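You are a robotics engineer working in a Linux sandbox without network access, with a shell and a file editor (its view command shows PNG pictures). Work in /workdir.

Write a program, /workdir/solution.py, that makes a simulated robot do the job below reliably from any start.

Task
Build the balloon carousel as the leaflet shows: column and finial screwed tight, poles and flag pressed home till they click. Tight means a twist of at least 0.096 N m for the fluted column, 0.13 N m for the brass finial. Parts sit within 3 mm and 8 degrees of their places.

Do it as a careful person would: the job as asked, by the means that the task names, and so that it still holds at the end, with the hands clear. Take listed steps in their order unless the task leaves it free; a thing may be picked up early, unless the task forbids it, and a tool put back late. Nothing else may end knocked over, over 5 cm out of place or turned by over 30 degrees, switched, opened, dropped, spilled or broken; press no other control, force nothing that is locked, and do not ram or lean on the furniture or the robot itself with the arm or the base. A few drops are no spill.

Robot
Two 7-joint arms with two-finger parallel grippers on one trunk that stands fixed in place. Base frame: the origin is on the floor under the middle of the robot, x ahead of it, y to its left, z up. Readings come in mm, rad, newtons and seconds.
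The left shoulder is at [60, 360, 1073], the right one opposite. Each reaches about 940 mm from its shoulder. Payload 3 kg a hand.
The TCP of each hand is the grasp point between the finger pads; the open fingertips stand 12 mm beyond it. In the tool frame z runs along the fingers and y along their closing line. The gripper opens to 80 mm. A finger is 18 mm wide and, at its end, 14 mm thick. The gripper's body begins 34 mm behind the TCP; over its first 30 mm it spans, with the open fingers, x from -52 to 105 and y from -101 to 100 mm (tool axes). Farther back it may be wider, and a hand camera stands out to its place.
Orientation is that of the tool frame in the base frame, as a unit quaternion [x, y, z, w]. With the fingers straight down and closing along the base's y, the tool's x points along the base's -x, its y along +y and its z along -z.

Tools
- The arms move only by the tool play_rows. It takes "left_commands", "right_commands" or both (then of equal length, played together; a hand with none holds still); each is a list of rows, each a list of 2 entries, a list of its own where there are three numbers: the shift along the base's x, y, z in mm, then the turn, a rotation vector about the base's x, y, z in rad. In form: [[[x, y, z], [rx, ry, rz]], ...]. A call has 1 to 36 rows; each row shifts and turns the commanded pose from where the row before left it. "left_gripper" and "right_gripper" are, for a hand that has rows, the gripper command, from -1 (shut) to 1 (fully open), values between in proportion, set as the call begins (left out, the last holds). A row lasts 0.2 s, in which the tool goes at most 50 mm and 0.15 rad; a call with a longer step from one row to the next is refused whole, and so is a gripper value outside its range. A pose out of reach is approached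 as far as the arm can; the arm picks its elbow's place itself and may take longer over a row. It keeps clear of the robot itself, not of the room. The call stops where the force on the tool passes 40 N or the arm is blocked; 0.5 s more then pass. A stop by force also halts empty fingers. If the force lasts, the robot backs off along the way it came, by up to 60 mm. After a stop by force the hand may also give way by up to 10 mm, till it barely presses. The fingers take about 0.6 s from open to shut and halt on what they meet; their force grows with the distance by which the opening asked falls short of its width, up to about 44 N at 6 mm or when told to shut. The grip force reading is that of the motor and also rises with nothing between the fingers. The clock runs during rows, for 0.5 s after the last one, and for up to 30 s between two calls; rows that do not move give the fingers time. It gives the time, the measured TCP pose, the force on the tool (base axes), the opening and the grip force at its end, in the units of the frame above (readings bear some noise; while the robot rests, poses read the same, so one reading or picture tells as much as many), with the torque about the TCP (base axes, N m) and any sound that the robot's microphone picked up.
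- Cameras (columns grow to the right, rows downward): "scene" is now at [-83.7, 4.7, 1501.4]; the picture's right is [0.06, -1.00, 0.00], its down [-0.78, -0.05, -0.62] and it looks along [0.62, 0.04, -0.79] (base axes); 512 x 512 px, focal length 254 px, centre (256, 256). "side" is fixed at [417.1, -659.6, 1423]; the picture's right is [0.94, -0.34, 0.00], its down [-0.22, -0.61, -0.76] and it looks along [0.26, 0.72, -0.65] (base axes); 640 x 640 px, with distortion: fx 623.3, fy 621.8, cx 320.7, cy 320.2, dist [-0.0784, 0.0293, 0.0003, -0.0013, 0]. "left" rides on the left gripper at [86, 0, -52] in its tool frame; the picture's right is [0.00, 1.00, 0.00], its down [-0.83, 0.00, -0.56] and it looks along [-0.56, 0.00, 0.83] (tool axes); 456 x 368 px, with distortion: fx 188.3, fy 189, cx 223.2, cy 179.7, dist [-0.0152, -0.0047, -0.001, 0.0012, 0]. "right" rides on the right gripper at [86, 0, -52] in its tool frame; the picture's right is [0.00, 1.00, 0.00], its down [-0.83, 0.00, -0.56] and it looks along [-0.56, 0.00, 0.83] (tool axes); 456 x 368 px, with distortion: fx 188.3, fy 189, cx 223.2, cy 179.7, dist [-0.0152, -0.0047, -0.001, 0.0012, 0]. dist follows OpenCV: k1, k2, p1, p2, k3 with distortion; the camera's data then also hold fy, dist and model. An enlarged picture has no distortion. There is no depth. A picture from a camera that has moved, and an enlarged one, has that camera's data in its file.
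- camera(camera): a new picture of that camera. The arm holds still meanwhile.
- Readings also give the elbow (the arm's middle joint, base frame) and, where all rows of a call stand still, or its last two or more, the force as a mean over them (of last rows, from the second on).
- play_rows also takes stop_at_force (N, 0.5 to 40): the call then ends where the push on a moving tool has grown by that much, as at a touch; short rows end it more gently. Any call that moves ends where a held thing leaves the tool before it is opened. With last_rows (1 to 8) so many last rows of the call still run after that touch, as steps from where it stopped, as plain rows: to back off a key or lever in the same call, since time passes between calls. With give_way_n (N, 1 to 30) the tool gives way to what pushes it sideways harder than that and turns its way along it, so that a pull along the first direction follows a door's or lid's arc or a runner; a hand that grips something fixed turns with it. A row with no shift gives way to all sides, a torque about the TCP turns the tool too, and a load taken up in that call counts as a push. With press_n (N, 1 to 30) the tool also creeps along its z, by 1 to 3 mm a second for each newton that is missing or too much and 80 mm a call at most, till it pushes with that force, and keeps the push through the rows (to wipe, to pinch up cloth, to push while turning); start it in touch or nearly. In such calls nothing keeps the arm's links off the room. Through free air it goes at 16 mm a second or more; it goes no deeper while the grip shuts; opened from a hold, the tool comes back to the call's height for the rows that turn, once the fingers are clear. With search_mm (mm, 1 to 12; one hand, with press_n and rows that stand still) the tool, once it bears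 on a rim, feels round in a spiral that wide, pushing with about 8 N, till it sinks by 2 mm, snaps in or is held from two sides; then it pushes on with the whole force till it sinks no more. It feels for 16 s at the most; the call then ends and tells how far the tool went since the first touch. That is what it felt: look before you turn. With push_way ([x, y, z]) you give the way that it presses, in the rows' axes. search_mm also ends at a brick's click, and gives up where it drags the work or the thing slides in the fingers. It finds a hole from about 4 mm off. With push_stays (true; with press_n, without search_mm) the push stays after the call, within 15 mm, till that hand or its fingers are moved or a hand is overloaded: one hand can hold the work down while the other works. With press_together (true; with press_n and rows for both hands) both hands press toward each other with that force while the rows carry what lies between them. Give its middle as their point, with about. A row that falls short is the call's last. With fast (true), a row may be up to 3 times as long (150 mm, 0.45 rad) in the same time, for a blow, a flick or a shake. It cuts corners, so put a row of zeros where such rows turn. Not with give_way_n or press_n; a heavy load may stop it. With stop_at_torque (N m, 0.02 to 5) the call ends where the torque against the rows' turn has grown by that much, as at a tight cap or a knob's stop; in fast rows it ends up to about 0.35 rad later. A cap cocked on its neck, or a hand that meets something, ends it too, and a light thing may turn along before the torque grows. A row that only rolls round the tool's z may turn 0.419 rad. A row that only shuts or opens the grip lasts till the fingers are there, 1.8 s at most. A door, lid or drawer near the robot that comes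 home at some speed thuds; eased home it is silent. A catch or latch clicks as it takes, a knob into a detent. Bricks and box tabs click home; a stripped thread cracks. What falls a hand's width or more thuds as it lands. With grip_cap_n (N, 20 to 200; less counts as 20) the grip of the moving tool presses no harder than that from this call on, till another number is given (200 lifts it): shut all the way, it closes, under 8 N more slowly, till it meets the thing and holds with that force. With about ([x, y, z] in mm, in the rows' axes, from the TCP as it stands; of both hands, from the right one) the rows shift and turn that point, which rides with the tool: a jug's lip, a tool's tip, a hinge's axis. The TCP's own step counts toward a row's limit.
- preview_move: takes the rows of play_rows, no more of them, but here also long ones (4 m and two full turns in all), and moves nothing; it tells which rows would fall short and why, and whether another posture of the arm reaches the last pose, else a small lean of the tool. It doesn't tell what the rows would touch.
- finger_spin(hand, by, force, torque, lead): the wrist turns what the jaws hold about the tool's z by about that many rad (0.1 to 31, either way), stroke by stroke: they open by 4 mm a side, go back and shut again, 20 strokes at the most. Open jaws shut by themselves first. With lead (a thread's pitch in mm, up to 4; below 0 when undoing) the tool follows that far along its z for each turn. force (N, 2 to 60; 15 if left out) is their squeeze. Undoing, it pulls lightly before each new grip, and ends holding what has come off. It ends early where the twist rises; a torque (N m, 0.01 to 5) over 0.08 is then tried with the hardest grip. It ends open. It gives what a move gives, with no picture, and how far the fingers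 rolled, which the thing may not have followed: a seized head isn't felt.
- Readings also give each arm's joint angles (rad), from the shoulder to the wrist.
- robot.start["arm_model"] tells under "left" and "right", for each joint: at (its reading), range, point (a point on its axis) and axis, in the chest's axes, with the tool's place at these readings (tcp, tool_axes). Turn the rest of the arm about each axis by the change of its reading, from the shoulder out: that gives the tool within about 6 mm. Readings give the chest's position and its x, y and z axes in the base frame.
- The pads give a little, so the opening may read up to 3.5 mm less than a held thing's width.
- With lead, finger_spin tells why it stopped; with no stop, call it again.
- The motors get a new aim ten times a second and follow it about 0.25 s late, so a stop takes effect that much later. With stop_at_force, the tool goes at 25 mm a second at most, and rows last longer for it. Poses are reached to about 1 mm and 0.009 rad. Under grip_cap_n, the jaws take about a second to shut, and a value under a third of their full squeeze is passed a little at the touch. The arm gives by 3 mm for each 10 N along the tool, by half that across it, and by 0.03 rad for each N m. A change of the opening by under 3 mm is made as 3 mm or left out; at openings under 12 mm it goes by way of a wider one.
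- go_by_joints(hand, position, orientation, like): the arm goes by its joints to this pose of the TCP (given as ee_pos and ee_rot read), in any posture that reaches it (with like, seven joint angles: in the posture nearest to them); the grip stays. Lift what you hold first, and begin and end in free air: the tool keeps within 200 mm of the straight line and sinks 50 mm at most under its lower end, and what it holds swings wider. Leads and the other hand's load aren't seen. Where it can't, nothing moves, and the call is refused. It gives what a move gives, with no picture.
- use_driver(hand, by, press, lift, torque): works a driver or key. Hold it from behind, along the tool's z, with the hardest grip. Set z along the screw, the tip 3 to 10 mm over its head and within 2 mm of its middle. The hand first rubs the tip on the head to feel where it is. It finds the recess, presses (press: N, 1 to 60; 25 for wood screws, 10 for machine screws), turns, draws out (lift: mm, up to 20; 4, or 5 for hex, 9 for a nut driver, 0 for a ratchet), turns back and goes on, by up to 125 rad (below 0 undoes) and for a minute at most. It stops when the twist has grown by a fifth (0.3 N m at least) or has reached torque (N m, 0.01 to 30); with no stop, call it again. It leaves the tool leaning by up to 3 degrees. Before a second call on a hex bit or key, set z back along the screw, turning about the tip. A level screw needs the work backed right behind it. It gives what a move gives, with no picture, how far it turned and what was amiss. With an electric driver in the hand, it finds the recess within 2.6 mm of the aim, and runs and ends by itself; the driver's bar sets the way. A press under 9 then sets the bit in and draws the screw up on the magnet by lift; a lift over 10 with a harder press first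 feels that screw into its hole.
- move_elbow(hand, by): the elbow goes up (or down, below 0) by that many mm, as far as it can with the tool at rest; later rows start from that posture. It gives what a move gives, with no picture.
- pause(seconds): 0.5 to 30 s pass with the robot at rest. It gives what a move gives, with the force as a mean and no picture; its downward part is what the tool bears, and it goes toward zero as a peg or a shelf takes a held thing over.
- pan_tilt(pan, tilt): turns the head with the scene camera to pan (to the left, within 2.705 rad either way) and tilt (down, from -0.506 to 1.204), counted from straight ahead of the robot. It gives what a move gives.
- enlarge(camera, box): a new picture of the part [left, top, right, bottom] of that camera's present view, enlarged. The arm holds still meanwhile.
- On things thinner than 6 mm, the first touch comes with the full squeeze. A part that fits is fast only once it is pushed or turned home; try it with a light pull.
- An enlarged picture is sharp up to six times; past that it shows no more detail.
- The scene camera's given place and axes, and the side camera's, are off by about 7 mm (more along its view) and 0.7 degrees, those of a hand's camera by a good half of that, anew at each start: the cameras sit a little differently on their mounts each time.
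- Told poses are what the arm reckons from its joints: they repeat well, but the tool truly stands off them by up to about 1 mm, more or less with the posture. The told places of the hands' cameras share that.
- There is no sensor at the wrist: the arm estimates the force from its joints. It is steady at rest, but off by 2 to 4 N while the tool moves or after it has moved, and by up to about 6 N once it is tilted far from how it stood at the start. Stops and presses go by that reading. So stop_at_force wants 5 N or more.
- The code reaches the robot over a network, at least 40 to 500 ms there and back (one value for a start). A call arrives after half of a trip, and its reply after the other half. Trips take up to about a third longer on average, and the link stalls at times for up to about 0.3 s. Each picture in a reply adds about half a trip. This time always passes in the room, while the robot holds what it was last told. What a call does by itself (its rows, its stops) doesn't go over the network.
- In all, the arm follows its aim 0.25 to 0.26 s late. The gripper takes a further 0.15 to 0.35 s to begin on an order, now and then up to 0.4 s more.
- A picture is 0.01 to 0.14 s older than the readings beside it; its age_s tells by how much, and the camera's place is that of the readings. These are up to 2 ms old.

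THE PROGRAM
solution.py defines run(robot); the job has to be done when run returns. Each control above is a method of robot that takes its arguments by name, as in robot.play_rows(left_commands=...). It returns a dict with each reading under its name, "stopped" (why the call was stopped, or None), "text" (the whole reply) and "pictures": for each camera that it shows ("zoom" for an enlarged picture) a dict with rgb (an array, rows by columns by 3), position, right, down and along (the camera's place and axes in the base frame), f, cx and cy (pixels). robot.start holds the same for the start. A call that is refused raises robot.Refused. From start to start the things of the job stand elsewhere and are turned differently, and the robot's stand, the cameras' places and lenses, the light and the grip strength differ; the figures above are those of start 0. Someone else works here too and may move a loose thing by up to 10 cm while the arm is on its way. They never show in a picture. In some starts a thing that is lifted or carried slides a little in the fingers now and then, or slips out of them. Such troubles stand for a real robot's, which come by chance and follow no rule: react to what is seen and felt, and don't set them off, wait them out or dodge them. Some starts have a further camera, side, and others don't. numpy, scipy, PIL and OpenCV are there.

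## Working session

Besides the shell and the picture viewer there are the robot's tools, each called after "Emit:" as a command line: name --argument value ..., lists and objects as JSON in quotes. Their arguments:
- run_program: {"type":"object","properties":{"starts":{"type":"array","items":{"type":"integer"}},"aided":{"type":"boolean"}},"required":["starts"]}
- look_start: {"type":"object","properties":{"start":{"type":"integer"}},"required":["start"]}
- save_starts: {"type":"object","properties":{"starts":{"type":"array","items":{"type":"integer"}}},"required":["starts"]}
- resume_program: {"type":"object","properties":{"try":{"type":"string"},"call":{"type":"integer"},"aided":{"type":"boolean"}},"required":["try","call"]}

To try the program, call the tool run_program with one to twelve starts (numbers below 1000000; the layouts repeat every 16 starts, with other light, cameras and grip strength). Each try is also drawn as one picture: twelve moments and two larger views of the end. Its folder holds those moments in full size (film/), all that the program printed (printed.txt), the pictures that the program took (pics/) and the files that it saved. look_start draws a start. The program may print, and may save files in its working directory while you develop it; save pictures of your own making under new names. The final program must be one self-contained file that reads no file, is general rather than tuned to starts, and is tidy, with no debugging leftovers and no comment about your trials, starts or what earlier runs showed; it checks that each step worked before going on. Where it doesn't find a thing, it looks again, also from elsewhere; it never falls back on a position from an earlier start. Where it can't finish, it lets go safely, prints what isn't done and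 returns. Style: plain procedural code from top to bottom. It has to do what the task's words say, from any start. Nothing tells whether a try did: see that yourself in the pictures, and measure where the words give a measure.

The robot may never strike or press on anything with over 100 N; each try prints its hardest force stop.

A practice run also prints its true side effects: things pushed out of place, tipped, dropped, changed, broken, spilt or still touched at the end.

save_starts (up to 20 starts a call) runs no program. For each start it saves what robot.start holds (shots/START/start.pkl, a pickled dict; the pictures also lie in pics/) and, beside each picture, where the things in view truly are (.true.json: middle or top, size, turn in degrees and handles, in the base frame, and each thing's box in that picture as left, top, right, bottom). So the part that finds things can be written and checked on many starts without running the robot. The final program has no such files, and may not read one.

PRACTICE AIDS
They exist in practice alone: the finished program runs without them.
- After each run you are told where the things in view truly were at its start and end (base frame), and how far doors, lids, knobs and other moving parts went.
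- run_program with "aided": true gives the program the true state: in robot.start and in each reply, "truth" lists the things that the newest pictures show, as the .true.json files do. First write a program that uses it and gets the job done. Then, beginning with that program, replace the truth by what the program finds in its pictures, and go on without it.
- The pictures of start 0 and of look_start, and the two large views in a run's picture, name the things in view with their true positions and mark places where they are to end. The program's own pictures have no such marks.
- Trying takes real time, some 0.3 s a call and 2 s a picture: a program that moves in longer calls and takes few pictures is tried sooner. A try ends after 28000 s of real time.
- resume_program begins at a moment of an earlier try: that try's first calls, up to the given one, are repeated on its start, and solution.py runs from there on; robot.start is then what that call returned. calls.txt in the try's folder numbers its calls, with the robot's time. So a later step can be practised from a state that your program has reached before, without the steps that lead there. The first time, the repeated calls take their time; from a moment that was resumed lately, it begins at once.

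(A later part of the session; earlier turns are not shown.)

```bash
cd /workdir && cat src/g_take.py src/h_build.py
```

```text
# ---------------------------------------------------------------- planning how to take a part

# the height at which the jaws take a part, its width there, and the height that the fingertips have to stay over
GRIPS = dict(base=(48, 8, 43.5), column=(115, 5.4, 104), pole=(110, 5.8, 31), balloon=(35, 30.4, 2),
             canopy=(32, 23.8, 27.5), finial=(8, 24.8, 2), flag=(12, 13.9, 2))
FALLEN_GRIPS = dict(column=(75, 23.6), pole=(50, 5.8))
SQUEEZE = dict(balloon=25)
PITCHES = np.arange(-4, 5) * 0.2
YAWS = np.arange(24) * np.pi / 12


def grasps(name, skews):
    """Poses of the tool from which a part can be taken with level jaws, and what goes with them."""
    kind, (place, axes) = kind_of(name), things[name]
    height, width, floor = GRIPS[kind]
    if tilt(axes) < 0.2:
        floor += place[2]
        yaws = heading(axes) + np.array([0, np.pi]) if kind == "flag" else YAWS
    else:
        height, width = FALLEN_GRIPS.get(kind, (height, width))
        floor = lowest(kind, things[name]) + 1.6
        yaws = np.arctan2(axes[1, 2], axes[0, 2]) + grid([0, np.pi], skews).sum(1)
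    yaw, pitch = grid(yaws, [0] if kind == "flag" and tilt(axes) < 0.2 else PITCHES).T
    points = np.tile(place + axes[:, 2] * height, (len(yaw), 1))
    points[:, 2] = np.maximum(points[:, 2], floor + 12 * np.cos(pitch) + 9 * np.abs(np.sin(pitch)))
    top = balls_at(kind, things[name]) @ [0, 0, 1, 1]
    return dict(tool=(points, about(2, yaw) @ about(1, pitch) @ FINGERS_DOWN), height=height, width=width,
                opening=width + 13, hover=max(38, top.max() - points[:, 2].min() + 33))


def slant_of(held):
    """The angle between a held part's axis and the fingers; zero if it hangs straight from them."""
    return np.arctan2(held[1][..., 0, 2], -held[1][..., 2, 2])


def rank_goals(hand, held, opening, goals, skip):
    """For a part held in some way, the posture from which to lower it to each of its goals, and its cost."""
    tool = compose(goals["poses"], invert(held))
    joints, costs = rank_descents(hand, tool, goals["hover"], opening, skip)
    return joints, costs + goals["costs"]


def plan_grasp(name, goals, skews):
    """The hand, the grasp and the posture that best suit both taking a part and bringing it to one of its goals."""
    ways = grasps(name, skews)
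    held = compose(invert(ways["tool"]), things[name])
    slants = slant_of(held).round(1)
    best = dict(cost=np.inf)
    for hand in HANDS:
        joints, costs = rank_descents(hand, ways["tool"], ways["hover"], ways["opening"], [other(hand)])
        costs += state["doubt"] * state["dice"].random(len(costs)) + 6 * np.abs(held[1][:, 1, 2])
        if goals["upright"]:
            costs += np.where(np.abs(slants) < 1.65, 2 * np.abs(slants) + (slants != 0), np.inf)
        tried = []
        for choice in cheapest(costs, 99):
            if costs[choice] < best["cost"] and (slants[choice] not in tried or not goals["upright"]) and len(tried) < 8:
                tried.append(slants[choice])
                one = (held[0][choice], held[1][choice])
                cost = costs[choice] + rank_goals(hand, one, ways["opening"], goals, [other(hand), name])[1].min()
                if cost < best["cost"]:
                    best = dict(cost=cost, hand=hand, choice=choice, joints=joints[choice], opening=ways["opening"])
    return best if np.isfinite(best["cost"]) else None


# ---------------------------------------------------------------- taking a part

def steer(robot, hand, tool, point=np.zeros(3)):
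    """Move the tool to a pose, and true up the place of a point that rides with it."""
    aim = tool[0] + tool[1] @ point
    reply = move(robot, hand, tool, step=10)
    for _ in range(3):
        miss = aim - place_points(tool_pose(hand), point[None])[0]
        if reply["stopped"] or np.linalg.norm(miss * [1, 1, 0.4]) < 0.35:
            break
        reply = shift(robot, hand, miss)
    if reply["stopped"]:
        raise Setback(reply["stopped"])


def lower(robot, hand, depth, force=7):
    """Go straight down till the tool is pushed back with some force; tells how much of the depth is left."""
    goal = tool_pose(hand)[0] - depth * UP
    for limit in (force, force + 2):
        shift(robot, hand, (goal - tool_pose(hand)[0]) * UP, step=3.5, stop_at_force=limit)
        left = tool_pose(hand)[0][2] - goal[2]
        if left < 1.2 or state["reading"][f"{hand}_force"][2] > 0.6 * force:
            break
    return left


def lift(robot, hand, height):
    reply = shift(robot, hand, height * UP, step=10)
    if reply["stopped"]:
        raise Setback(reply["stopped"])


def locate(robot, hand, name):
    """Look whether a loose part is where it is thought to be; tells how far it is from there."""
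    kind, before = kind_of(name), things[name]
    views = [snap_part(robot, hand, name, before, 14)]
    mark_sight(views, name)
    pose, sure = settle_pose(views, name, before)
    if sure * min(1.0, float(colour_score(views, name, pose))) < 0.36:
        state["lost_at"] = before[0]
        raise Setback(f"the {name} is not where it was")
    things[name] = pose
    set_base(things["base"])
    ends = on_axis(0, length_of(kind), 2)
    return np.linalg.norm(place_points(pose, ends) - place_points(before, ends), axis=1).max()


def pick_up(robot, name, goals, skews=(0,)):
    """Take a part, in a way that suits its goals, without lifting it yet; tells whether there is such a way."""
    for _ in range(4):
        plan = plan_grasp(name, goals, skews)
        if not plan:
            return False
        hand, standing = plan["hand"], tilt(things[name][1]) < 0.2
        take_turn(robot, hand)
        grip(robot, hand, plan["opening"])
        if not travel(robot, hand, plan["joints"]):
            state["doubt"] += 1
        elif locate(robot, hand, name) < 6 and standing == (tilt(things[name][1]) < 0.2):
            break
    else:
        raise Setback(f"the hand does not get over the {name}")
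    ways = grasps(name, skews)
    tool = tuple(part[plan["choice"]] for part in ways["tool"])
    steer(robot, hand, raised(tool, ways["hover"]))
    if lower(robot, hand, tool_pose(hand)[0][2] - tool[0][2]) > 3:
        raise Setback(f"the fingers met something over the {name}")
    if state["reading"]["stopped"]:
        lift(robot, hand, 1.5)
    width = grip(robot, hand, 0, grip_cap_n=SQUEEZE.get(kind_of(name), 200))
    if not max(1.2, ways["width"] - 6) < width < ways["width"] + 5:
        raise Setback(f"the fingers missed the {name}")
    place, axes = compose(invert(tool_pose(hand)), things[name])
    grasped = place + axes[:, 2] * ways["height"]
    if abs(slant_of((place, axes))) < 0.1:  # the pads' grooves set it straight
        axes = about(2, heading(axes)) @ np.diag([1.0, -1.0, -1.0])
        grasped[0] = 0
    load.update(name=name, hand=hand, pose=(grasped * [1, 0, 1] - axes[:, 2] * ways["height"], axes), width=width,
                height=ways["height"], opening=ways["opening"], hover=ways["hover"])
    if name != "base":
        del things[name]
    return True


def load_pose():
    return compose(tool_pose(load["hand"]), load["pose"])


def check_load():
    """Make sure that the part is still between the jaws."""
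    if load and opening_of(load["hand"]) < max(0.9, load["width"] - 4.5):
        state["lost_at"], name = load_pose()[0], load["name"]
        load.clear()
        raise Setback(f"the {name} slipped out of the fingers")


def look_at_load(robot):
    """Measure how the part sits in the fingers; tells how sure that is."""
    check_load()
    hand, name, kind = load["hand"], load["name"], kind_of(load["name"])
    view = snap_part(robot, hand, name, load_pose(), 9)
    pose, frame = compose(view["tool"], load["pose"]), view["tool"][1]
    if abs(slant_of(load["pose"])) < 0.03:
        ways, spread = frame.T[1:] * [[0.15], [1]], [0.25, 0.5, 4, 0.006, 0.002, 0.05]
    else:
        ways, spread = (frame @ CAMERA_AXES).T[:2] * [[0.3], [0.6]], [2, 0.5, 2, 0.03, 0.1, 0.03]
    if kind in ("balloon", "finial", "flag"):
        spread[3:5] = np.maximum(spread[3:5], 0.03)
    pose = slide([view], kind, pose, [name], ways, 10)[0]
    pose, sure = fit([view], kind, pose, [name], spread, frame, load["height"], (3, 2.5, 2, 1.5, 1, 0.6, 0.4))
    if sure > 0.3:
        load["pose"] = compose(invert(view["tool"]), pose)
    return sure


def carry(robot, goals):
    """Bring the held part over the handiest of its goals; tells which that is, or None if none can be reached."""
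    joints, costs = rank_goals(load["hand"], load["pose"], load["opening"], goals, [])
    return next((choice for choice in cheapest(costs, 6) if travel(robot, load["hand"], joints[choice])), None)


def release(robot):
    """Open the jaws and draw the hand up and away."""
    hand, opening, hover = load["hand"], load["opening"], load["hover"]
    load.clear()
    grip(robot, hand, opening)
    lift(robot, hand, hover)


def free_spots(around, reach, room, skip):
    """Places on the bare table round a point, and what it costs that they have less room than wished."""
    spots = np.r_[around[:2], state["table"]] + grid(*[np.arange(-reach, reach + 1, 10)] * 2, [0])
    taken = (state["heights"] > 0) | (MAP_X[:, None] < state["front"]) | (MAP_X[:, None] > state["back"] - 40)
    edge = on_map(ndimage.distance_transform_edt(~taken & (MAP_Y < state["wall"] - 60)) * CELL, spots)
    balls = np.concatenate([balls_at(kind_of(name), pose) for name, pose in things.items() if name not in skip])
    gap = (cdist(spots[:, :2], balls[:, :2]) - balls[:, 3]).min(1)
    return spots, np.minimum(edge, gap), np.maximum(room - gap, 0) / 15


def spare_goals(name, pose):
    """Free places near the robot where a part can be laid as it lies, with its top toward the nearer shoulder."""
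    spots, gap, costs = free_spots(np.array([640.0, pose[0][1]]), 120, 130, [name])
    costs += np.where(gap > 25 + length_of(kind_of(name)) / 2, np.linalg.norm(spots - [630, pose[0][1], 0], axis=1) / 80, np.inf)
    picks = []
    for choice in cheapest(costs, 400):
        if len(picks) < 3 and all(np.linalg.norm(spots[choice] - spots[pick]) > 45 for pick in picks):
            picks.append(choice)
    spot, swing = grid(picks, YAWS[::2]).T
    spot, axes = spot.astype(int), about(2, swing) @ pose[1]
    places = spots[spot] - axes[:, :, 2] * [1, 1, 0] * length_of(kind_of(name)) / 2
    places[:, 2] += pose[0][2] - lowest(kind_of(name), pose) + 1
    return dict(poses=(places, axes), hover=35, costs=costs[spot] + 4 * axes[:, 0, 2], upright=False)


def lay_down(robot, goals):
    """Put the held part on the table."""
    if carry(robot, goals) is None:
        raise Setback(f"there is no way to lay the {load['name']} down")
    lower(robot, load["hand"], lowest(kind_of(load["name"]), load_pose()) - state["table"] + 1, 6)
    things[load["name"]] = load_pose()
    release(robot)


# ---------------------------------------------------------------- putting the parts on

# a part's seat over the base's foot; and over that seat, the height at which it meets its place and one that it
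# only gets under when it has gone in
FITS = dict(column=(42, 12, 8), pole=(31, 11, 7), balloon=(60, 93, 85), canopy=(134, 47, 3), finial=(172, 9, 7.3),
            flag=(193, 8, 6))
QUARTERS = dict(red=0, yellow=1, green=2, blue=3)  # counter-clockwise, seen from above
PENNANT_QUARTERS = 1.5


def bring_base_near(robot):
    """Slide the base by its stud to where both hands reach it and have room, unless it stands there."""
    place, axes = things["base"]
    spots, gap, costs = free_spots(place, 200, 115, ["base"])
    shoulders = np.array([arms[hand]["point"][0, :2] for hand in HANDS])
    way = np.linalg.norm((spots - place)[:, :2], axis=1)
    costs += np.maximum(cdist(spots[:, :2], shoulders).max(1) - 745, 0) / 10 + way / 100 + 1.5 * (way > 5)
    side = round(len(spots) ** 0.5)
    steps = (side // 2 + np.multiply.outer(np.linspace(0, 1, 20), (spots - place)[:, :2] / 10)).transpose(2, 0, 1)
    narrowest = ndimage.map_coordinates(gap.reshape(side, side), steps, order=1, mode="nearest").min(0)
    costs[(way > 5) & ((narrowest < min(76, gap[way.argmin()] - 2)) | (gap < 76))] = np.inf
    best = costs.argmin()
    goals = dict(poses=(spots[best][None], axes[None]), hover=38, costs=0, upright=True)
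    if way[best] > 5 and pick_up(robot, "base", goals):
        hand, way = load["hand"], (spots[best] - things["base"][0]) * [1, 1, 0]
        shift(robot, hand, 2.5 * UP)
        shift(robot, hand, way, step=6, stop_at_force=22)
        shift(robot, hand, -2.5 * UP)
        set_base((np.r_[load_pose()[0][:2], state["table"]], things["base"][1]))
        release(robot)
        locate(robot, hand, "base")


def quarter_of(name):
    """Which of the base's four sockets a fitted pole or balloon is at."""
    return round(np.arctan2(seats[name][0][1], seats[name][0][0]) / (np.pi / 2)) % 4


def pennant_heading():
    return heading(things["base"][1]) + (quarter_of("balloon red") + PENNANT_QUARTERS) * np.pi / 2


def seat_goals(name):
    """The poses at which a part may be let go on the carousel."""
    kind = kind_of(name)
    seat, entry, _ = FITS[kind]
    places = [np.zeros(3)]
    if kind == "pole":
        places = np.delete(SOCKETS, [quarter_of(pole) for pole in POLES if pole in seats], 0)
    elif kind == "balloon":
        places = SOCKETS
        if "balloon red" in seats:
            places = [SOCKETS[(quarter_of("balloon red") + QUARTERS[name.split()[1]]) % 4]]
    heights = {"balloon": [28, 42, 58, 75], "flag": [2]}.get(kind, [0])
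    which, yaw, height = grid(range(len(places)), YAWS[::6] if kind == "canopy" else YAWS, heights).T
    places = np.array(places)[which.astype(int)] + seat * UP
    poses = compose(things["base"], (places + np.outer(height, UP), about(2, yaw)))
    costs = height / 25
    if kind == "flag":
        costs += 0.3 * np.abs(wrap(heading(poses[1]) - pennant_heading()))
    return dict(poses=poses, hover=entry + (40 if kind == "flag" else 16) - height, costs=costs, upright=True,
                seats=places, heights=height)


def look_at_base(robot, hand):
    """Measure the base from where a hand is."""
    view = snap(robot, hand, things["base"][0] + ring(60, BASE_TOP, 8), 14)
    pose = (np.r_[things["base"][0][:2], state["table"]], things["base"][1])
    pose = slide([view], "base", pose, ["base"], LEVEL[:2], 5)[0]
    pose, sure = fit([view], "base", pose, ["base"], [3, 3, 0.5, 0.002, 0.002, 0.1])
    if sure < 0.33:
        raise Setback("the base is not where it was")
    set_base(pose)


def look_at_tip(robot, hand, name):
    """Measure the top end of a fitted part."""
    kind = kind_of(name)
    tip = UP * length_of(kind)
    view = snap(robot, hand, place_points(things[name], np.array([tip, tip - 20 * UP])), 14)
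    pose = slide([view], kind, things[name], [name], LEVEL[:2], 2.5)[0]
    pose, sure = fit([view], kind, pose, [name], [1.5, 1.5, 0.4, 0.003, 0.003, 0.01], reaches=(1.5, 1, 0.6, 0.4))
    return place_points(pose if sure > 0.3 else things[name], tip[None])[0]


def look_at_seat(robot, seat):
    """Measure where the held part has to go."""
    hand, name = load["hand"], load["name"]
    things[name] = load_pose()
    try:
        look_at_base(robot, hand)
        place = place_points(things["base"], seat[None])[0]
        post = {"finial": "column", "flag": "finial"}.get(name)
        if kind_of(name) == "balloon":
            post = min(POLES, key=lambda pole: np.linalg.norm(seats[pole][0] - seat))
        if post:
            place[:2] = look_at_tip(robot, hand, post)[:2]
        return place
    finally:
        del things[name]


def hold_over(robot, place, height):
    """Hold the part upright at a height over a place, with the canopy's eyelets over the poles."""
    axes = load_pose()[1]
    axes = turn(np.cross(axes[:, 2], UP)) @ axes
    if load["name"] == "canopy":
        axes = about(2, wrap(heading(things["base"][1]) - heading(axes), np.pi / 2)) @ axes
    steer(robot, load["hand"], compose((place + height * UP, axes), invert(load["pose"])), load["pose"][0])


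def put_on(robot, name):
    """Bring the held part to the carousel and lower it into its place."""
    hand, (_, entry, inside) = load["hand"], FITS[kind_of(name)]
    take_turn(robot, hand)
    goals = seat_goals(name)
    choice = carry(robot, goals)
    if choice is None:
        raise Setback(f"there is no way to bring the {name} to its place")
    seat, stop = goals["seats"][choice], goals["heights"][choice]
    for attempt in range(4):
        for _ in range(3):
            look_at_load(robot)
            place, pose = look_at_seat(robot, seat), load_pose()
            if np.linalg.norm((pose[0] - place)[:2]) < 2.5 and tilt(pose[1]) < 0.04:
                break
            hold_over(robot, place, stop + goals["hover"][choice])
        hold_over(robot, place, entry + 4)
        lower(robot, hand, load_pose()[0][2] - place[2] - stop + 1.5 * (stop < 10), 6)
        check_load()
        if load_pose()[0][2] - place[2] > inside and attempt:
            play(robot, hand, [STILL] * 4, press_n=9, search_mm=3, push_way=[0, 0, -1])
            lower(robot, hand, max(load_pose()[0][2] - place[2] - stop, 0.5), 6)
        if load_pose()[0][2] - place[2] < inside:
            seats[name] = (seat, things["base"][1].T @ about(2, heading(load_pose()[1])))
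            return
        lift(robot, hand, place[2] + stop + goals["hover"][choice] - load_pose()[0][2])
    raise Setback(f"the {name} does not go in")


def fetch(robot, name):
    """Take a part so that it can go on the carousel; one that lies badly for that is first laid better."""
    for _ in range(4):
        if name not in things:
            raise Setback(f"the {name} is not to be seen")
        if pick_up(robot, name, seat_goals(name)):
            return lift(robot, load["hand"], load["hover"])
        goals = spare_goals(name, things[name])
        if not pick_up(robot, name, goals, (0, -0.4, 0.4, -0.8, 0.8)):
            break
        lift(robot, load["hand"], load["hover"])
        lay_down(robot, goals)
    raise Setback(f"there is no way to take the {name}")
```

```bash
cd /workdir && cat src/c_vision.py src/d_find.py
```

```text
# ---------------------------------------------------------------- pictures

def make_view(hand, picture, opening):
    """A picture with its camera's pose and the pose of the tool that carries the camera."""
    axes = turn(turn_vector(np.stack([picture["right"], picture["down"], picture["along"]], 1)))
    told = (np.array(picture["position"], float), axes)
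    return dict(hand=hand, rgb=picture["rgb"], f=picture["f"], told=told, opening=opening,
                centre=np.array([picture["cx"], picture["cy"]]) - 0.5,
                tool=compose(told, invert((CAMERA_AT, CAMERA_AXES))))


def camera_pose(view, offset=None):
    """Where the camera truly is: its told pose, corrected by how it sits on its mount."""
    offset = state["offset"][view["hand"]] if offset is None else offset
    return compose(view["told"], (offset[:3], turn(offset[3:])))


def project(view, points, offset=None):
    """Pixels and depths of points."""
    eye, axes = camera_pose(view, offset)
    seen = (points - eye) @ axes
    depth = np.maximum(seen[..., 2], 1.0)
    return seen[..., :2] / depth[..., None] * view["f"] + view["centre"], depth


def in_frame(view, pixels, border=3):
    height, width = view["rgb"].shape[:2]
    return ((pixels > border) & (pixels < [width - 1 - border, height - 1 - border])).all(-1)


def lookup(image, pixels):
    """Values at the nearest pixels."""
    column = np.clip(np.rint(pixels[..., 0]), 0, image.shape[1] - 1).astype(int)
    row = np.clip(np.rint(pixels[..., 1]), 0, image.shape[0] - 1).astype(int)
    return image[row, column]


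def balance_white(views):
    """The table is grey and fills most of these pictures: its colour gives the camera's cast."""
    pixels = np.concatenate([view["rgb"][::4, ::4].reshape(-1, 3) for view in views]) + 1.0
    chroma = np.log(pixels[:, [0, 2]] / pixels[:, [1]])
    counts, reds, blues = np.histogram2d(*chroma.T, bins=100, range=[(-0.5, 0.5)] * 2)
    counts = ndimage.gaussian_filter(counts, 1.2)
    peaks = np.argwhere((counts == ndimage.maximum_filter(counts, 5)) & (counts > 0.35 * counts.max()))
    red, blue = peaks[np.argmax(peaks[:, 1] - peaks[:, 0])]  # walls and paper are warmer than the table
    grey = np.linalg.norm(chroma - [reds[red] + 0.005, blues[blue] + 0.005], axis=1) < 0.04
    return np.median(pixels[grey], 0)


def balanced(view, blur):
    return cv2.GaussianBlur((view["rgb"] / state["white"][view["hand"]]).astype(np.float32), (0, 0), blur)


def colour_mask(view, colour):
    """The pixels of a view that have a named colour."""
    if "colours" not in view:
        hue, strength, light = cv2.split(cv2.cvtColor(balanced(view, 0.7), cv2.COLOR_RGB2HSV))
        hue = (hue + 60) % 360 - 60

        def having(low, high, least, most=1.1):
            return (hue > low) & (hue < high) & (strength > least) & (strength < most)

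        view["colours"] = dict(
            table=(strength < 0.05) & (light > 0.3), cream=having(15, 75, 0.055, 0.3) & (light > 0.35),
            red=having(-16, 5, 0.3), mahogany=having(5, 18, 0.2), wood=having(27, 36, 0.4, 0.68),
            brass=having(24, 52, 0.58) | having(37, 52, 0.48), yellow=having(38, 52, 0.47),
            green=having(108, 150, 0.22), teal=having(160, 198, 0.2), blue=having(207, 236, 0.25),
            tinted=strength > 0.3)
    return view["colours"][colour]


def gradients(view):
    """Slopes of the picture's three colours along its rows and columns, in units of its grain."""
    if "slopes" not in view:
        image = np.log(balanced(view, 1.0) + 0.2)
        slopes = [cv2.Sobel(image, cv2.CV_32F, *order, ksize=3) / 8 for order in ((1, 0), (0, 1))]
        grain = np.percentile(np.sqrt((slopes[0] ** 2 + slopes[1] ** 2).sum(2)), 30)
        view["slopes"] = [slope / (0.012 + 2 * grain) for slope in slopes]
    return view["slopes"]


def edge_strength(right, down, normal):
    """How much of an edge with this normal the slopes show."""
    across = right * normal[..., :1] + down * normal[..., 1:]
    along = right * normal[..., 1:] - down * normal[..., :1]
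    return np.maximum(np.sqrt((across ** 2).sum(-1)) - 1.2 * np.sqrt((along ** 2).sum(-1)), 0)


def edge_maps(view):
    """For each pixel and twelve directions, how surely an edge runs there."""
    if "edges" not in view:
        right, down = gradients(view)
        xx, xy, yy = (right * right).sum(2), (right * down).sum(2), (down * down).sum(2)
        maps = []
        for angle in np.arange(12) * np.pi / 12:
            c, s = float(np.cos(angle)), float(np.sin(angle))
            across = np.abs(c * c * xx + 2 * c * s * xy + s * s * yy)
            strength = np.maximum(np.sqrt(across) - 1.5 * np.sqrt(np.abs(xx + yy - across)), 0)
            maps.append((255 * strength / (strength + 1)).astype(np.uint8))
        view["edges"] = np.stack(maps, 2)
    return view["edges"]


# ---------------------------------------------------------------- what a part looks like

def outline(kind, eye, spacing):
    """Points and directions of the lines that a part shows to an eye, all in the part's frame."""
    shape = SHAPES[kind]
    radius, height, drawn = np.array(shape["profile"], float).T
    step_r, step_z = np.diff(radius), np.diff(height)
    distance, bearing = np.hypot(eye[0], eye[1]), np.arctan2(eye[1], eye[0])
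    points, ways = [], []

    def add_line(start, end):
        count = int(round(np.linalg.norm(end - start) / spacing))
        share = (np.arange(count)[:, None] + 0.5) / max(count, 1)
        points.append(start + share * (end - start))
        ways.append(np.tile(unit(end - start), (count, 1)))

    def add_circle(x, y, z, r, keep):
        rim = ring(r, z, max(12, int(2 * np.pi * r / min(spacing, 0.6 * r))))
        rim = rim[keep(rim[:, :2] @ eye[:2] / r)]
        points.append(rim + [x, y, 0])
        ways.append(np.cross(UP, rim) / r)

    def faces_eye(i, toward):
        return step_z[i] * (toward - radius[i]) - step_r[i] * (eye[2] - height[i]) > 0

    for i in range(1, len(radius) - 1):
        convex = step_r[i - 1] * step_z[i] - step_z[i - 1] * step_r[i] > 0

        def shows(toward):
            lower, upper = faces_eye(i - 1, toward), faces_eye(i, toward)
            return ((lower != upper) & convex) | (lower & upper & bool(drawn[i]))

        add_circle(0, 0, height[i], radius[i], shows)
        if step_z[i] > 0:
            cosine = (radius[i] + step_r[i] / step_z[i] * (eye[2] - height[i])) / max(distance, 1e-6)
            for side in (-1, 1) if abs(cosine) < 1 else ():
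                angle = bearing + side * np.arccos(cosine)
                out = np.array([np.cos(angle), np.sin(angle), 0])
                add_line(radius[i] * out + height[i] * UP, radius[i + 1] * out + height[i + 1] * UP)
    for x, y, z, r, way in shape["circles"]:
        if way * (eye[2] - z) > 0.25 * np.linalg.norm(eye):
            add_circle(x, y, z, r, lambda toward: np.ones(len(toward), bool))
    if kind == "flag":
        add_line(PENNANT[0], PENNANT[1])
        add_line(PENNANT[1], PENNANT[2])
    points, ways = np.concatenate(points), np.concatenate(ways)
    free = ~behind_solid(kind, eye, points, -0.3)
    return points[free], ways[free]


def behind_solid(kind, eye, points, margin):
    """Which points a part hides from an eye, all in the part's frame."""
    rays = eye - points
    flat = np.maximum((rays[:, :2] ** 2).sum(1), 1e-6)
    nearest = -(points[:, :2] * rays[:, :2]).sum(1) / flat
    half = (radius_of(kind) + 1) / np.sqrt(flat)
    ends = np.sort((np.array([0, length_of(kind)]) - points[:, 2:]) / (rays[:, 2:] + 1e-9), 1)
    first = np.clip(np.maximum(nearest - half, ends[:, 0]), 0.6 / np.linalg.norm(rays, axis=1), 1)
    last = np.clip(np.minimum(nearest + half, ends[:, 1]), first, 1)
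    shares = np.concatenate([np.linspace(first, last, 20, axis=1), np.clip(nearest, first, last)[:, None]], 1)
    path = points[:, None] + shares[..., None] * rays[:, None]
    return (np.hypot(path[..., 0], path[..., 1]) < radius_at(kind, path[..., 2]) + margin).any(1)


def hand_boxes(opening):
    """The hand as boxes in the tool frame, each as its lowest and its highest corner."""
    gap = opening / 2
    boxes = [((-9, gap, -10), (9, gap + 14, 12)), ((-10.5, gap + 3, -34), (10.5, gap + 27, -10))]
    boxes += [((a[0], -b[1], a[2]), (b[0], -a[1], b[2])) for a, b in boxes]
    boxes += [((-20, -102, -60), (20, 102, -34)), ((-31, -102, -100), (31, 102, -52)),
              ((-53, -30, -84), (-20, 30, -45)), ((20, -9, -92), (90, 9, -58)), ((76, -14, -82), (114, 14, -44))]
    return np.array(boxes, float)


def behind_fingers(tool, opening, eye, points):
    """Which points the hand hides from its own camera."""
    start, rays = (eye - tool[0]) @ tool[1], (points - eye) @ tool[1]
    boxes = hand_boxes(opening)[:5] + [[-1, -0.8, -1], [1, 0.8, 1]]
    shares = (boxes - start) / (rays[..., None, None, :] + 1e-9)
    enter, leave = shares.min(-2).max(-1), shares.max(-2).min(-1)
    return ((enter < leave) & (enter < 1) & (leave > 0)).any(-1)


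def visible(view, points, skip=()):
    """Which points neither the hand, a board nor another known part hides."""
    eye = camera_pose(view)[0]
    free = ~behind_fingers(view["tool"], view["opening"], eye, points) & (points[:, 2] > ground(points) - 2)
    rays = unit(points - eye)
    for name, (place, axes) in things.items():
        kind = kind_of(name)
        middle = place + axes[:, 2] * length_of(kind) / 2 - eye
        bound = np.hypot(length_of(kind) / 2, radius_of(kind))
        near = free & (middle @ middle - (rays @ middle) ** 2 < bound ** 2)
        if name not in skip and near.any():
            margin = -0.3 if kind in ("base", "canopy") else 0.5
            free[near] = ~behind_solid(kind, (eye - place) @ axes, (points[near] - place) @ axes, margin)
    return free


def seen_edges(view, kind, pose, skip):
    """The edges that a part at a pose would show in a view: points, pixels, normals and pixels per mm."""
    eye = (camera_pose(view)[0] - pose[0]) @ pose[1]
    spacing = {"base": 2.5, "canopy": 2.5, "column": 1.6, "pole": 1.5, "balloon": 1.1}.get(kind, 0.7)
    points, ways = outline(kind, eye, min(spacing, 4 * np.linalg.norm(eye - key_of(kind)) / view["f"]))
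    points, ways = place_points(pose, points), ways @ pose[1].T
    pixels, depth = project(view, points)
    along = unit(project(view, points + 0.1 * ways)[0] - pixels)
    keep = in_frame(view, pixels)
    keep[keep] = visible(view, points[keep], skip)
    return points[keep], pixels[keep], along[keep][:, ::-1] * [1, -1], view["f"] / depth[keep]


def match_edges(view, kind, pose, skip, reach):
    """Each expected edge point with the nearest edge in the picture, looked for within a reach."""
    points, pixels, normals, scale = seen_edges(view, kind, pose, skip)
    if len(points) < 8:
        return None
    span = max(2.0, reach * float(scale.mean()))
    steps = np.arange(-int(span) - 2, int(span) + 3)
    spots = (pixels[:, None] + steps[:, None] * normals[:, None]).astype(np.float32)
    right, down = [cv2.remap(slope, spots, None, cv2.INTER_LINEAR) for slope in gradients(view)]
    strength = edge_strength(right, down, normals[:, None])
    before, at, after = strength[:, :-2], strength[:, 1:-1], strength[:, 2:]
    sure = at ** 2 / (at ** 2 + 1) * ((at >= before) & (at > after))
    best = (np.arange(len(points)), (sure * np.sqrt(at) ** 0.5 * np.exp(-(steps[1:-1] / span) ** 2)).argmax(1))
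    bend = np.minimum(before[best] - 2 * at[best] + after[best], -1e-6)
    miss = steps[1:-1][best[1]] + np.clip((before[best] - after[best]) / (2 * bend), -0.5, 0.5)
    return dict(view=view, points=points, normals=normals, scale=scale, sure=sure[best], miss=miss / scale,
                aim=(pixels * normals).sum(1) + miss, grain=np.hypot(0.5 / scale, 0.15))


def slide(views, kind, pose, skip, ways, reach):
    """Shift a pose along two directions to where its edges best meet the pictures'; also tell how well they do."""
    step = reach / 14
    shifts = grid(*[np.arange(-14, 15) * step] * 2) @ ways
    total, count = np.zeros(len(shifts)), 20
    for view in views:
        points, _, normals, scale = seen_edges(view, kind, pose, skip)
        if len(points) >= 8:
            size = 2 * int(0.5 * step * scale.mean()) + 1
            layer = np.rint(np.arctan2(normals[:, 1], normals[:, 0]) * 12 / np.pi).astype(int) % 12
            pixels = np.rint(project(view, points + shifts[:, None])[0]).astype(int)
            pixels = np.clip(pixels, 0, np.array(view["rgb"].shape[1::-1]) - 1)
            low, high = pixels.min((0, 1)), pixels.max((0, 1)) + 1
            maps = cv2.dilate(edge_maps(view)[low[1]:high[1], low[0]:high[0]], np.ones((size, size), np.uint8))
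            total += maps[pixels[..., 1] - low[1], pixels[..., 0] - low[0], layer].sum(1) / 255
            count += len(points)
    total = total / count - 0.02 * np.linalg.norm(shifts, axis=1) / reach
    return (pose[0] + shifts[total.argmax()], pose[1]), total.max()


def fit(views, kind, pose, skip, spread, frame=LEVEL, pivot=None, reaches=(2.5, 1.5, 1.0, 0.6, 0.4)):
    """Fit a part's edges to the pictures' edges.

    The spread tells how far the part may shift along and turn about the axes of a frame, at a pivot on its own axis.
    Returns the pose and the share of its edges that the pictures bear out.
    """
    middle = UP * (key_of(kind) if pivot is None else pivot)
    place, axes = pose[0] + pose[1] @ middle, pose[1]
    stiffness = np.diag(1 / np.asarray(spread, float) ** 2)
    moved, support = np.zeros(6), 0.0
    for reach in reaches:
        found = [match_edges(view, kind, (place - axes @ middle, axes), skip, reach) for view in views]
        found = [match for match in found if match]
        if not found:
            return pose, 0.0
        slopes = []
        for match in found:
            eye, camera = camera_pose(match["view"])
            seen = (match["points"] - eye) @ camera
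            normal = match["normals"]
            pull = np.column_stack([normal, -(normal * seen[:, :2]).sum(1) / seen[:, 2]]) @ camera.T
            slopes.append(np.concatenate([pull @ frame, np.cross(match["points"] - place, pull) @ frame], 1))
        slopes = np.concatenate(slopes)
        miss, sure, grain = [np.concatenate([match[key] for match in found]) for key in ("miss", "sure", "grain")]
        change = np.zeros(6)
        for width in (0.8 * reach, 0.5 * reach, 0.3 * reach, 0.3 * reach):
            left = miss - slopes @ change
            weight = sure / (1 + left ** 2 / (width ** 2 + grain ** 2)) ** 2 / grain ** 2 * 25 * len(found) / len(miss)
            change = np.linalg.solve((slopes.T * weight) @ slopes + stiffness,
                                     (slopes.T * weight) @ miss - stiffness @ moved)
        support = float(np.mean(sure * np.exp(-((miss - slopes @ change) / (2.5 * grain)) ** 2)))
        moved += change
        place, axes = place + frame @ change[:3], turn(frame @ change[3:]) @ axes
    return (place - axes @ middle, axes), support


# ---------------------------------------------------------------- the room

BOARD = 14.0
CELL = 4.0
MAP_X, MAP_Y = np.arange(400, 1080, CELL), np.arange(-640, 720, CELL)


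def on_map(layer, points):
    return lookup(layer, (points[..., 1::-1] - [MAP_Y[0], MAP_X[0]]) / CELL)


def ground(points):
    """The height of the table, or of a board on it, under points."""
    return state["table"] + on_map(state["boards"], points)


def share_seen(views, colour, points, blur=0.0):
    """Of the views that show each point, the share in which it has a colour; and how many do show it."""
    hits, seen = np.zeros(points.shape[:-1]), np.zeros(points.shape[:-1])
    for view in views:
        pixels, depth = project(view, points)
        inside = in_frame(view, pixels)
        inside[inside] = depth[inside] < lookup(view["sight"], pixels[inside])
        if inside.any():
            size = max(0.3, blur * view["f"] / float(np.median(depth[inside])))
            mask = cv2.GaussianBlur(colour_mask(view, colour).astype(np.float32), (0, 0), size)
            hits += lookup(mask, pixels) * inside
            seen += inside
    return hits / (seen + 0.3), seen


def mark_sight(views, sought=None):
    """Note how far each pixel sees before the fingers or a known part cut it off; one of the sought colour blinds it."""
    for view in views:
        bodies = [(place_points(view["tool"], grid(*zip(low, high))), False)
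                  for low, high in hand_boxes(view["opening"])[:4] + [[-2], [2]]]
        for name in sorted(things.keys() - {sought}):
            rims = [ring(radius, height, 10) for radius, height, _ in SHAPES[kind_of(name)]["profile"]]
            bodies.append((place_points(things[name], np.concatenate(rims)),
                           sought and marks_of(name)[0][0] == marks_of(sought)[0][0]))
        shadows = [(*project(view, points), alike) for points, alike in bodies]
        shadows = [(0 if alike else int(depth.max()), pixels) for pixels, depth, alike in shadows if depth.min() > 20]
        view["sight"] = np.full(view["rgb"].shape[:2], 9999, np.int16)
        for depth, pixels in sorted(shadows, key=lambda shadow: -shadow[0]):
            cv2.fillConvexPoly(view["sight"], cv2.convexHull(np.rint(pixels).astype(np.int32)), depth)


def table_cells(views):
    """The cells of the map, how bare the table is at each and how many views show it."""
    mark_sight(views)
    cells = grid(MAP_X, MAP_Y, [state["table"]]).reshape(len(MAP_X), len(MAP_Y), 3)
    return cells, *share_seen(views, "table", cells)


def map_room(views):
    """Find the table's front edge, the wall at its left end and the leaflets that stand at its back."""
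    cells, bare, _ = table_cells(views)
    labels = ndimage.label(ndimage.binary_opening(bare > 0.55, np.ones((5, 5))))[0]
    top = labels == 1 + np.bincount(labels.ravel())[1:].argmax()
    front = MAP_X[int(np.median(top.argmax(0)[top.any(0)]))]
    end = MAP_Y[-1 - int(np.median(top[:, ::-1].argmax(1)[top.any(1)]))]
    back, sheet = np.full(len(MAP_Y), MAP_X[-1]), [np.zeros((0, 3))]
    covered = (bare < 0.2) & (cells[..., 0] > front + 320) & (cells[..., 1] < end)
    labels, count = ndimage.label(ndimage.binary_opening(covered, np.ones((8, 8))))
    for label in range(1, count + 1):
        blob = labels == label
        deep = blob.sum(0) > 15
        if deep.sum() > 25:
            slope, level = siegelslopes(MAP_X[blob.argmax(0)[deep]], MAP_Y[deep])
            line = level + slope * MAP_Y - CELL
            under = ndimage.binary_dilation(deep & (MAP_X[blob.argmax(0)] < line + 40), iterations=2)
            back[under] = line[under]
            feet = np.column_stack([line + 9, MAP_Y, np.full(len(line), state["table"])])[under][::3]
            sheet.append((feet[:, None] + np.outer(np.arange(0, 320, 13), [0.5, 0, 0.87])).reshape(-1, 3))
    sheet = np.concatenate(sheet)
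    state.update(front=front, wall=end + 15, back=back, sheet=np.column_stack([sheet, np.full(len(sheet), 9.0)]))


def map_table(views):
    """Find the boards, and what else lies on the table besides the known parts."""
    cells, bare, seen = table_cells(views)
    within = (cells[..., 0] > state["front"]) & (cells[..., 0] < state["back"]) & (cells[..., 1] < state["wall"] - 15)
    wood = share_seen(views, "wood", cells + BOARD * UP)[0]
    boards = ndimage.binary_closing((wood > 0.35) & within, np.ones((5, 5)))
    boards = ndimage.binary_fill_holes(ndimage.binary_opening(boards, np.ones((5, 5))))
    low = within & (bare < 0.1) & (seen > 0) & ~ndimage.binary_dilation(boards, iterations=6)
    for name, pose in things.items():
        low &= cKDTree(balls_at(kind_of(name), pose)[:, :2]).query(cells[..., :2])[0] > 35
    low = ndimage.binary_dilation(ndimage.binary_opening(low, np.ones((3, 3))), iterations=2)
    state.update(boards=BOARD * boards, around_boards=BOARD * ndimage.binary_dilation(boards, iterations=3),
                 heights=np.maximum(BOARD * boards, 55.0 * low))


# ---------------------------------------------------------------- finding parts

def colour_score(views, name, pose, blur=1.0):
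    """How well the pictures show a part's colours at a pose, or at many; 1 is enough."""
    marks = marks_of(name)
    score = 1.0
    for colour, points, enough in marks:
        share = share_seen(views, colour, place_points(pose, points), blur)[0]
        score = score * (share.mean(-1) / enough) ** (1 / len(marks))
    return score


def inside_others(points, skip):
    """Which points lie within a known part or behind a leaflet."""
    inside = points[..., 0] > np.interp(points[..., 1], MAP_Y, state["back"]) + 0.4 * (points[..., 2] - state["table"] - 20)
    for name, (place, axes) in things.items():
        if name not in skip:
            local = (points - place) @ axes
            margin = 0 if kind_of(name) in ("base", "canopy") else 3
            inside |= np.hypot(local[..., 0], local[..., 1]) < margin + radius_at(kind_of(name), local[..., 2])
    return inside


def drop_of(name, pose):
    """How far a part at a pose, or at many, is above the nearest thing that it could rest on."""
    kind = kind_of(name)
    above = lowest(kind, pose) - state["table"]
    middle = pose[0] + pose[1][..., 2] * length_of(kind) / 2
    board = np.maximum(*[on_map(state["around_boards"], at) for at in (pose[0], middle)])
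    levels = [0 * board, board]
    if kind == "pole":
        levels = [np.where(tilt(pose[1]) < 0.3, BOARD / 2, level) for level in levels]
    for other in things.keys() & {"base", "canopy"} - {name}:
        over = np.linalg.norm((middle - things[other][0])[..., :2], axis=-1) < radius_of(other)
        levels.append(np.where(over, things[other][0][2] + key_of(other)[2] - state["table"], levels[0]))
    drops = above[..., None] - np.stack(levels, -1)
    return np.take_along_axis(drops, np.abs(drops).argmin(-1)[..., None], -1)[..., 0] * (state["table"] > 0)


def attitudes(kind, count, dice):
    """Ways in which a part may stand, lie or lean, drawn at random."""
    if kind == "base":
        lean = np.zeros(count)
    elif kind == "canopy":
        lean = dice.uniform(0, 0.6, count) * (dice.random(count) < 0.3)
    else:
        way = dice.random(count)
        lying = dice.normal(LYING[kind], 0.08, count)
        lean = np.where(way < 0.15, 0, np.where(way < 0.75, lying, dice.uniform(0, 2, count)))
    spin = dice.uniform(0, 2 * np.pi, count)
    if kind == "flag":
        spin = np.where(lean > 1.3, dice.choice([-1.57, 1.57], count) + dice.normal(0, 0.35, count), spin)
    return about(2, dice.uniform(0, 2 * np.pi, count)) @ about(1, lean) @ about(2, spin)


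def guesses(views, name, spots):
    """Likely poses of a part by its colours, the best first; its key patch is sought among the given spots."""
    kind = kind_of(name)
    key, size = key_of(kind), SHAPES[kind]["key"][1]
    colour, _, enough = marks_of(name)[0]
    spots = spots[share_seen(views, colour, spots, 0.5 * size)[0] > 0.5 * enough]
    spots = spots[~inside_others(spots, [name])]
    if not len(spots):
        return []
    dice = np.random.default_rng(len(spots))
    count = 40000 if kind in ("pole", "column", "flag") else 8000
    keys, axes = spots[dice.integers(len(spots), size=count)], attitudes(kind, count, dice)
    long = length_of(kind) > 100
    for jitter in (4, 3, 2, 1.5, 1, 0):
        pose = (keys - axes @ key, axes)
        core = place_points(pose, on_axis(0.1 * length_of(kind), 0.9 * length_of(kind), 5))
        score = (1 - inside_others(core, [name]).mean(-1)) / (1 + (drop_of(name, pose) / (7 + 2 * jitter)) ** 4)
        score *= np.where(tilt(axes) < 0.15, 1, 0.9)
        score[score > 0.3] *= colour_score(views, name, (pose[0][score > 0.3], axes[score > 0.3]), 0.8 + 0.4 * jitter)
        best = []
        while len(best) < 12 and score.max() > 0.3:
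            best.append(score.argmax())
            same = np.linalg.norm(keys - keys[best[-1]], axis=1) < max(14, size)
            if long or kind == "flag":
                same = np.linalg.norm(np.cross(keys - keys[best[-1]], axes[best[-1], :, 2]), axis=1) < 14
                same &= axes[:, :, 2] @ axes[best[-1], :, 2] > 0.9
            score[same] = -np.abs(score[same])
        if not jitter or not best:
            return [(pose[0][i], axes[i]) for i in best if -score[i] > 0.5]
        best = np.repeat(best, 250)
        shake = dice.normal(size=(len(best), 7)) * dice.random((len(best), 1)) * jitter
        shake[::250] = 0
        keys = keys[best] + shake[:, :3] + axes[best, :, 2] * shake[:, 6:] * (3 if long else 0)
        swing = {"base": [0, 0, 0.08], "canopy": [0.015, 0.015, 0.08], "flag": [0.08] * 3}.get(kind, [0.015] * 3)
        axes = turn(shake[:, 3:6] * swing) @ axes[best]


def views_of(views, place):
    return [view for view in views if in_frame(view, project(view, place)[0], 12)]


def settle_pose(views, name, guess):
    """The best fitting pose near a guess, with the share of its edges that the pictures bear out."""
    kind, skip = kind_of(name), [name]
    middle = guess[0] + guess[1] @ key_of(kind)
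    views = views_of(views, middle)

    def slid(axes):
        pose = (middle - axes @ key_of(kind), axes)
        return slide(views, kind, raised(pose, -drop_of(name, pose)), skip, LEVEL[:2], 8)

    found = []
    if tilt(guess[1]) < 0.25 or kind in ("balloon", "finial"):
        pose, depth = slid(about(2, heading(guess[1])))[0], 1.0
        if not state["table"]:
            pose, depth = slide(views, kind, pose, skip, LEVEL[::2], 10)[0], 4.0
        found.append(fit(views, kind, pose, skip, [4, 4, depth, 0.003, 0.003, 0.15]))
        if found[0][1] > 0.55 or kind == "base":
            return found[0]
    tries = about(2, np.array([0, -0.12, 0.12, -0.25, 0.25] if kind == "flag" else [0])) @ guess[1]
    if kind in ("balloon", "finial"):
        tries = [*about(2, np.arange(12) * np.pi / 6) @ about(1, LYING[kind]),
                 *about(2, np.arange(8) * np.pi / 4) @ about(1, 0.75)]
    for pose, _ in sorted(map(slid, tries), key=lambda option: -option[1])[:3]:
        pose, support = fit(views, kind, pose, skip, [4, 4, 2, 0.2, 0.2, 0.2], reaches=(3, 2.5, 2, 1.5, 1, 0.6, 0.4))
        found.append((pose, support * 0.9))
    return max(found, key=lambda option: option[1])


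def search(views, name, spots):
    """The pose at which the pictures best show a part, and how sure that is."""
    mark_sight(views, name)
    best = (None, 0.0)
    for guess in guesses(views, name, spots)[:8]:
        pose, support = settle_pose(views, name, guess)
        sure = support * min(1.0, float(colour_score(views, name, pose)))
        best = (pose, sure) if sure > best[1] else best
        if sure > 0.5:
            break
    return best


def spots_for(name):
    """Places where a part's key patch may be: over the table, and over the carousel."""
    spots = grid(np.arange(state["front"], 1000, 4), np.arange(-600, state["wall"], 4),
                 state["table"] + np.arange(4, 150 if name == "column" else 64, 6))
    return np.concatenate([spots, things["base"][0] + grid(*[np.arange(-68, 69, 4)] * 2, np.arange(64, 200, 6))])


def calibrate(views, hand):
    """Find how a hand's camera sits on its mount from its views of the base; returns the base as that arm has it."""
    views = views_of([view for view in views if view["hand"] == hand], things["base"][0] + BASE_TOP * UP)
    base = things["base"]
    for reach in (14, 4):
        matches = []
        for view in views:
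            pose = slide([view], "base", base, ["base"], LEVEL[:2], reach)[0]
            pose, support = fit([view], "base", pose, ["base"], [5, 5, 5, 0.02, 0.02, 0.05], reaches=(3, 2, 1, 0.6))
            if support > 0.3:
                match = match_edges(view, "base", pose, ["base"], 0.6)
                weight = match["sure"] * np.exp(-(match["miss"] / (2.5 * match["grain"])) ** 2) / match["grain"]
                matches.append(dict(match, points=(match["points"] - pose[0]) @ pose[1],
                                    weight=weight * np.sqrt(8 / max(len(weight), 200)) / match["scale"]))

        def misses(values):
            parts = [values[4:] / [2.5, 2.5, 6, 0.007, 0.007, 0.007], (values[:4] - start[:4]) / [20, 20, 20, 0.2]]
            for match in matches:
                points = place_points((values[:3], about(2, values[3])), match["points"])
                pixels = project(match["view"], points, values[4:])[0]
                parts.append(((pixels * match["normals"]).sum(1) - match["aim"]) * match["weight"])
            return np.concatenate(parts)

        start = np.r_[base[0], heading(base[1]), state["offset"][hand]]
        best = least_squares(misses, start, x_scale=[1, 1, 1, 0.01, 1, 1, 1, 0.004, 0.004, 0.004]).x
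        base, state["offset"][hand] = (best[:3], about(2, best[3])), best[4:]
    if len(matches) < len(views) - 1:
        raise Setback("the base did not stay where it was")
    return base
```

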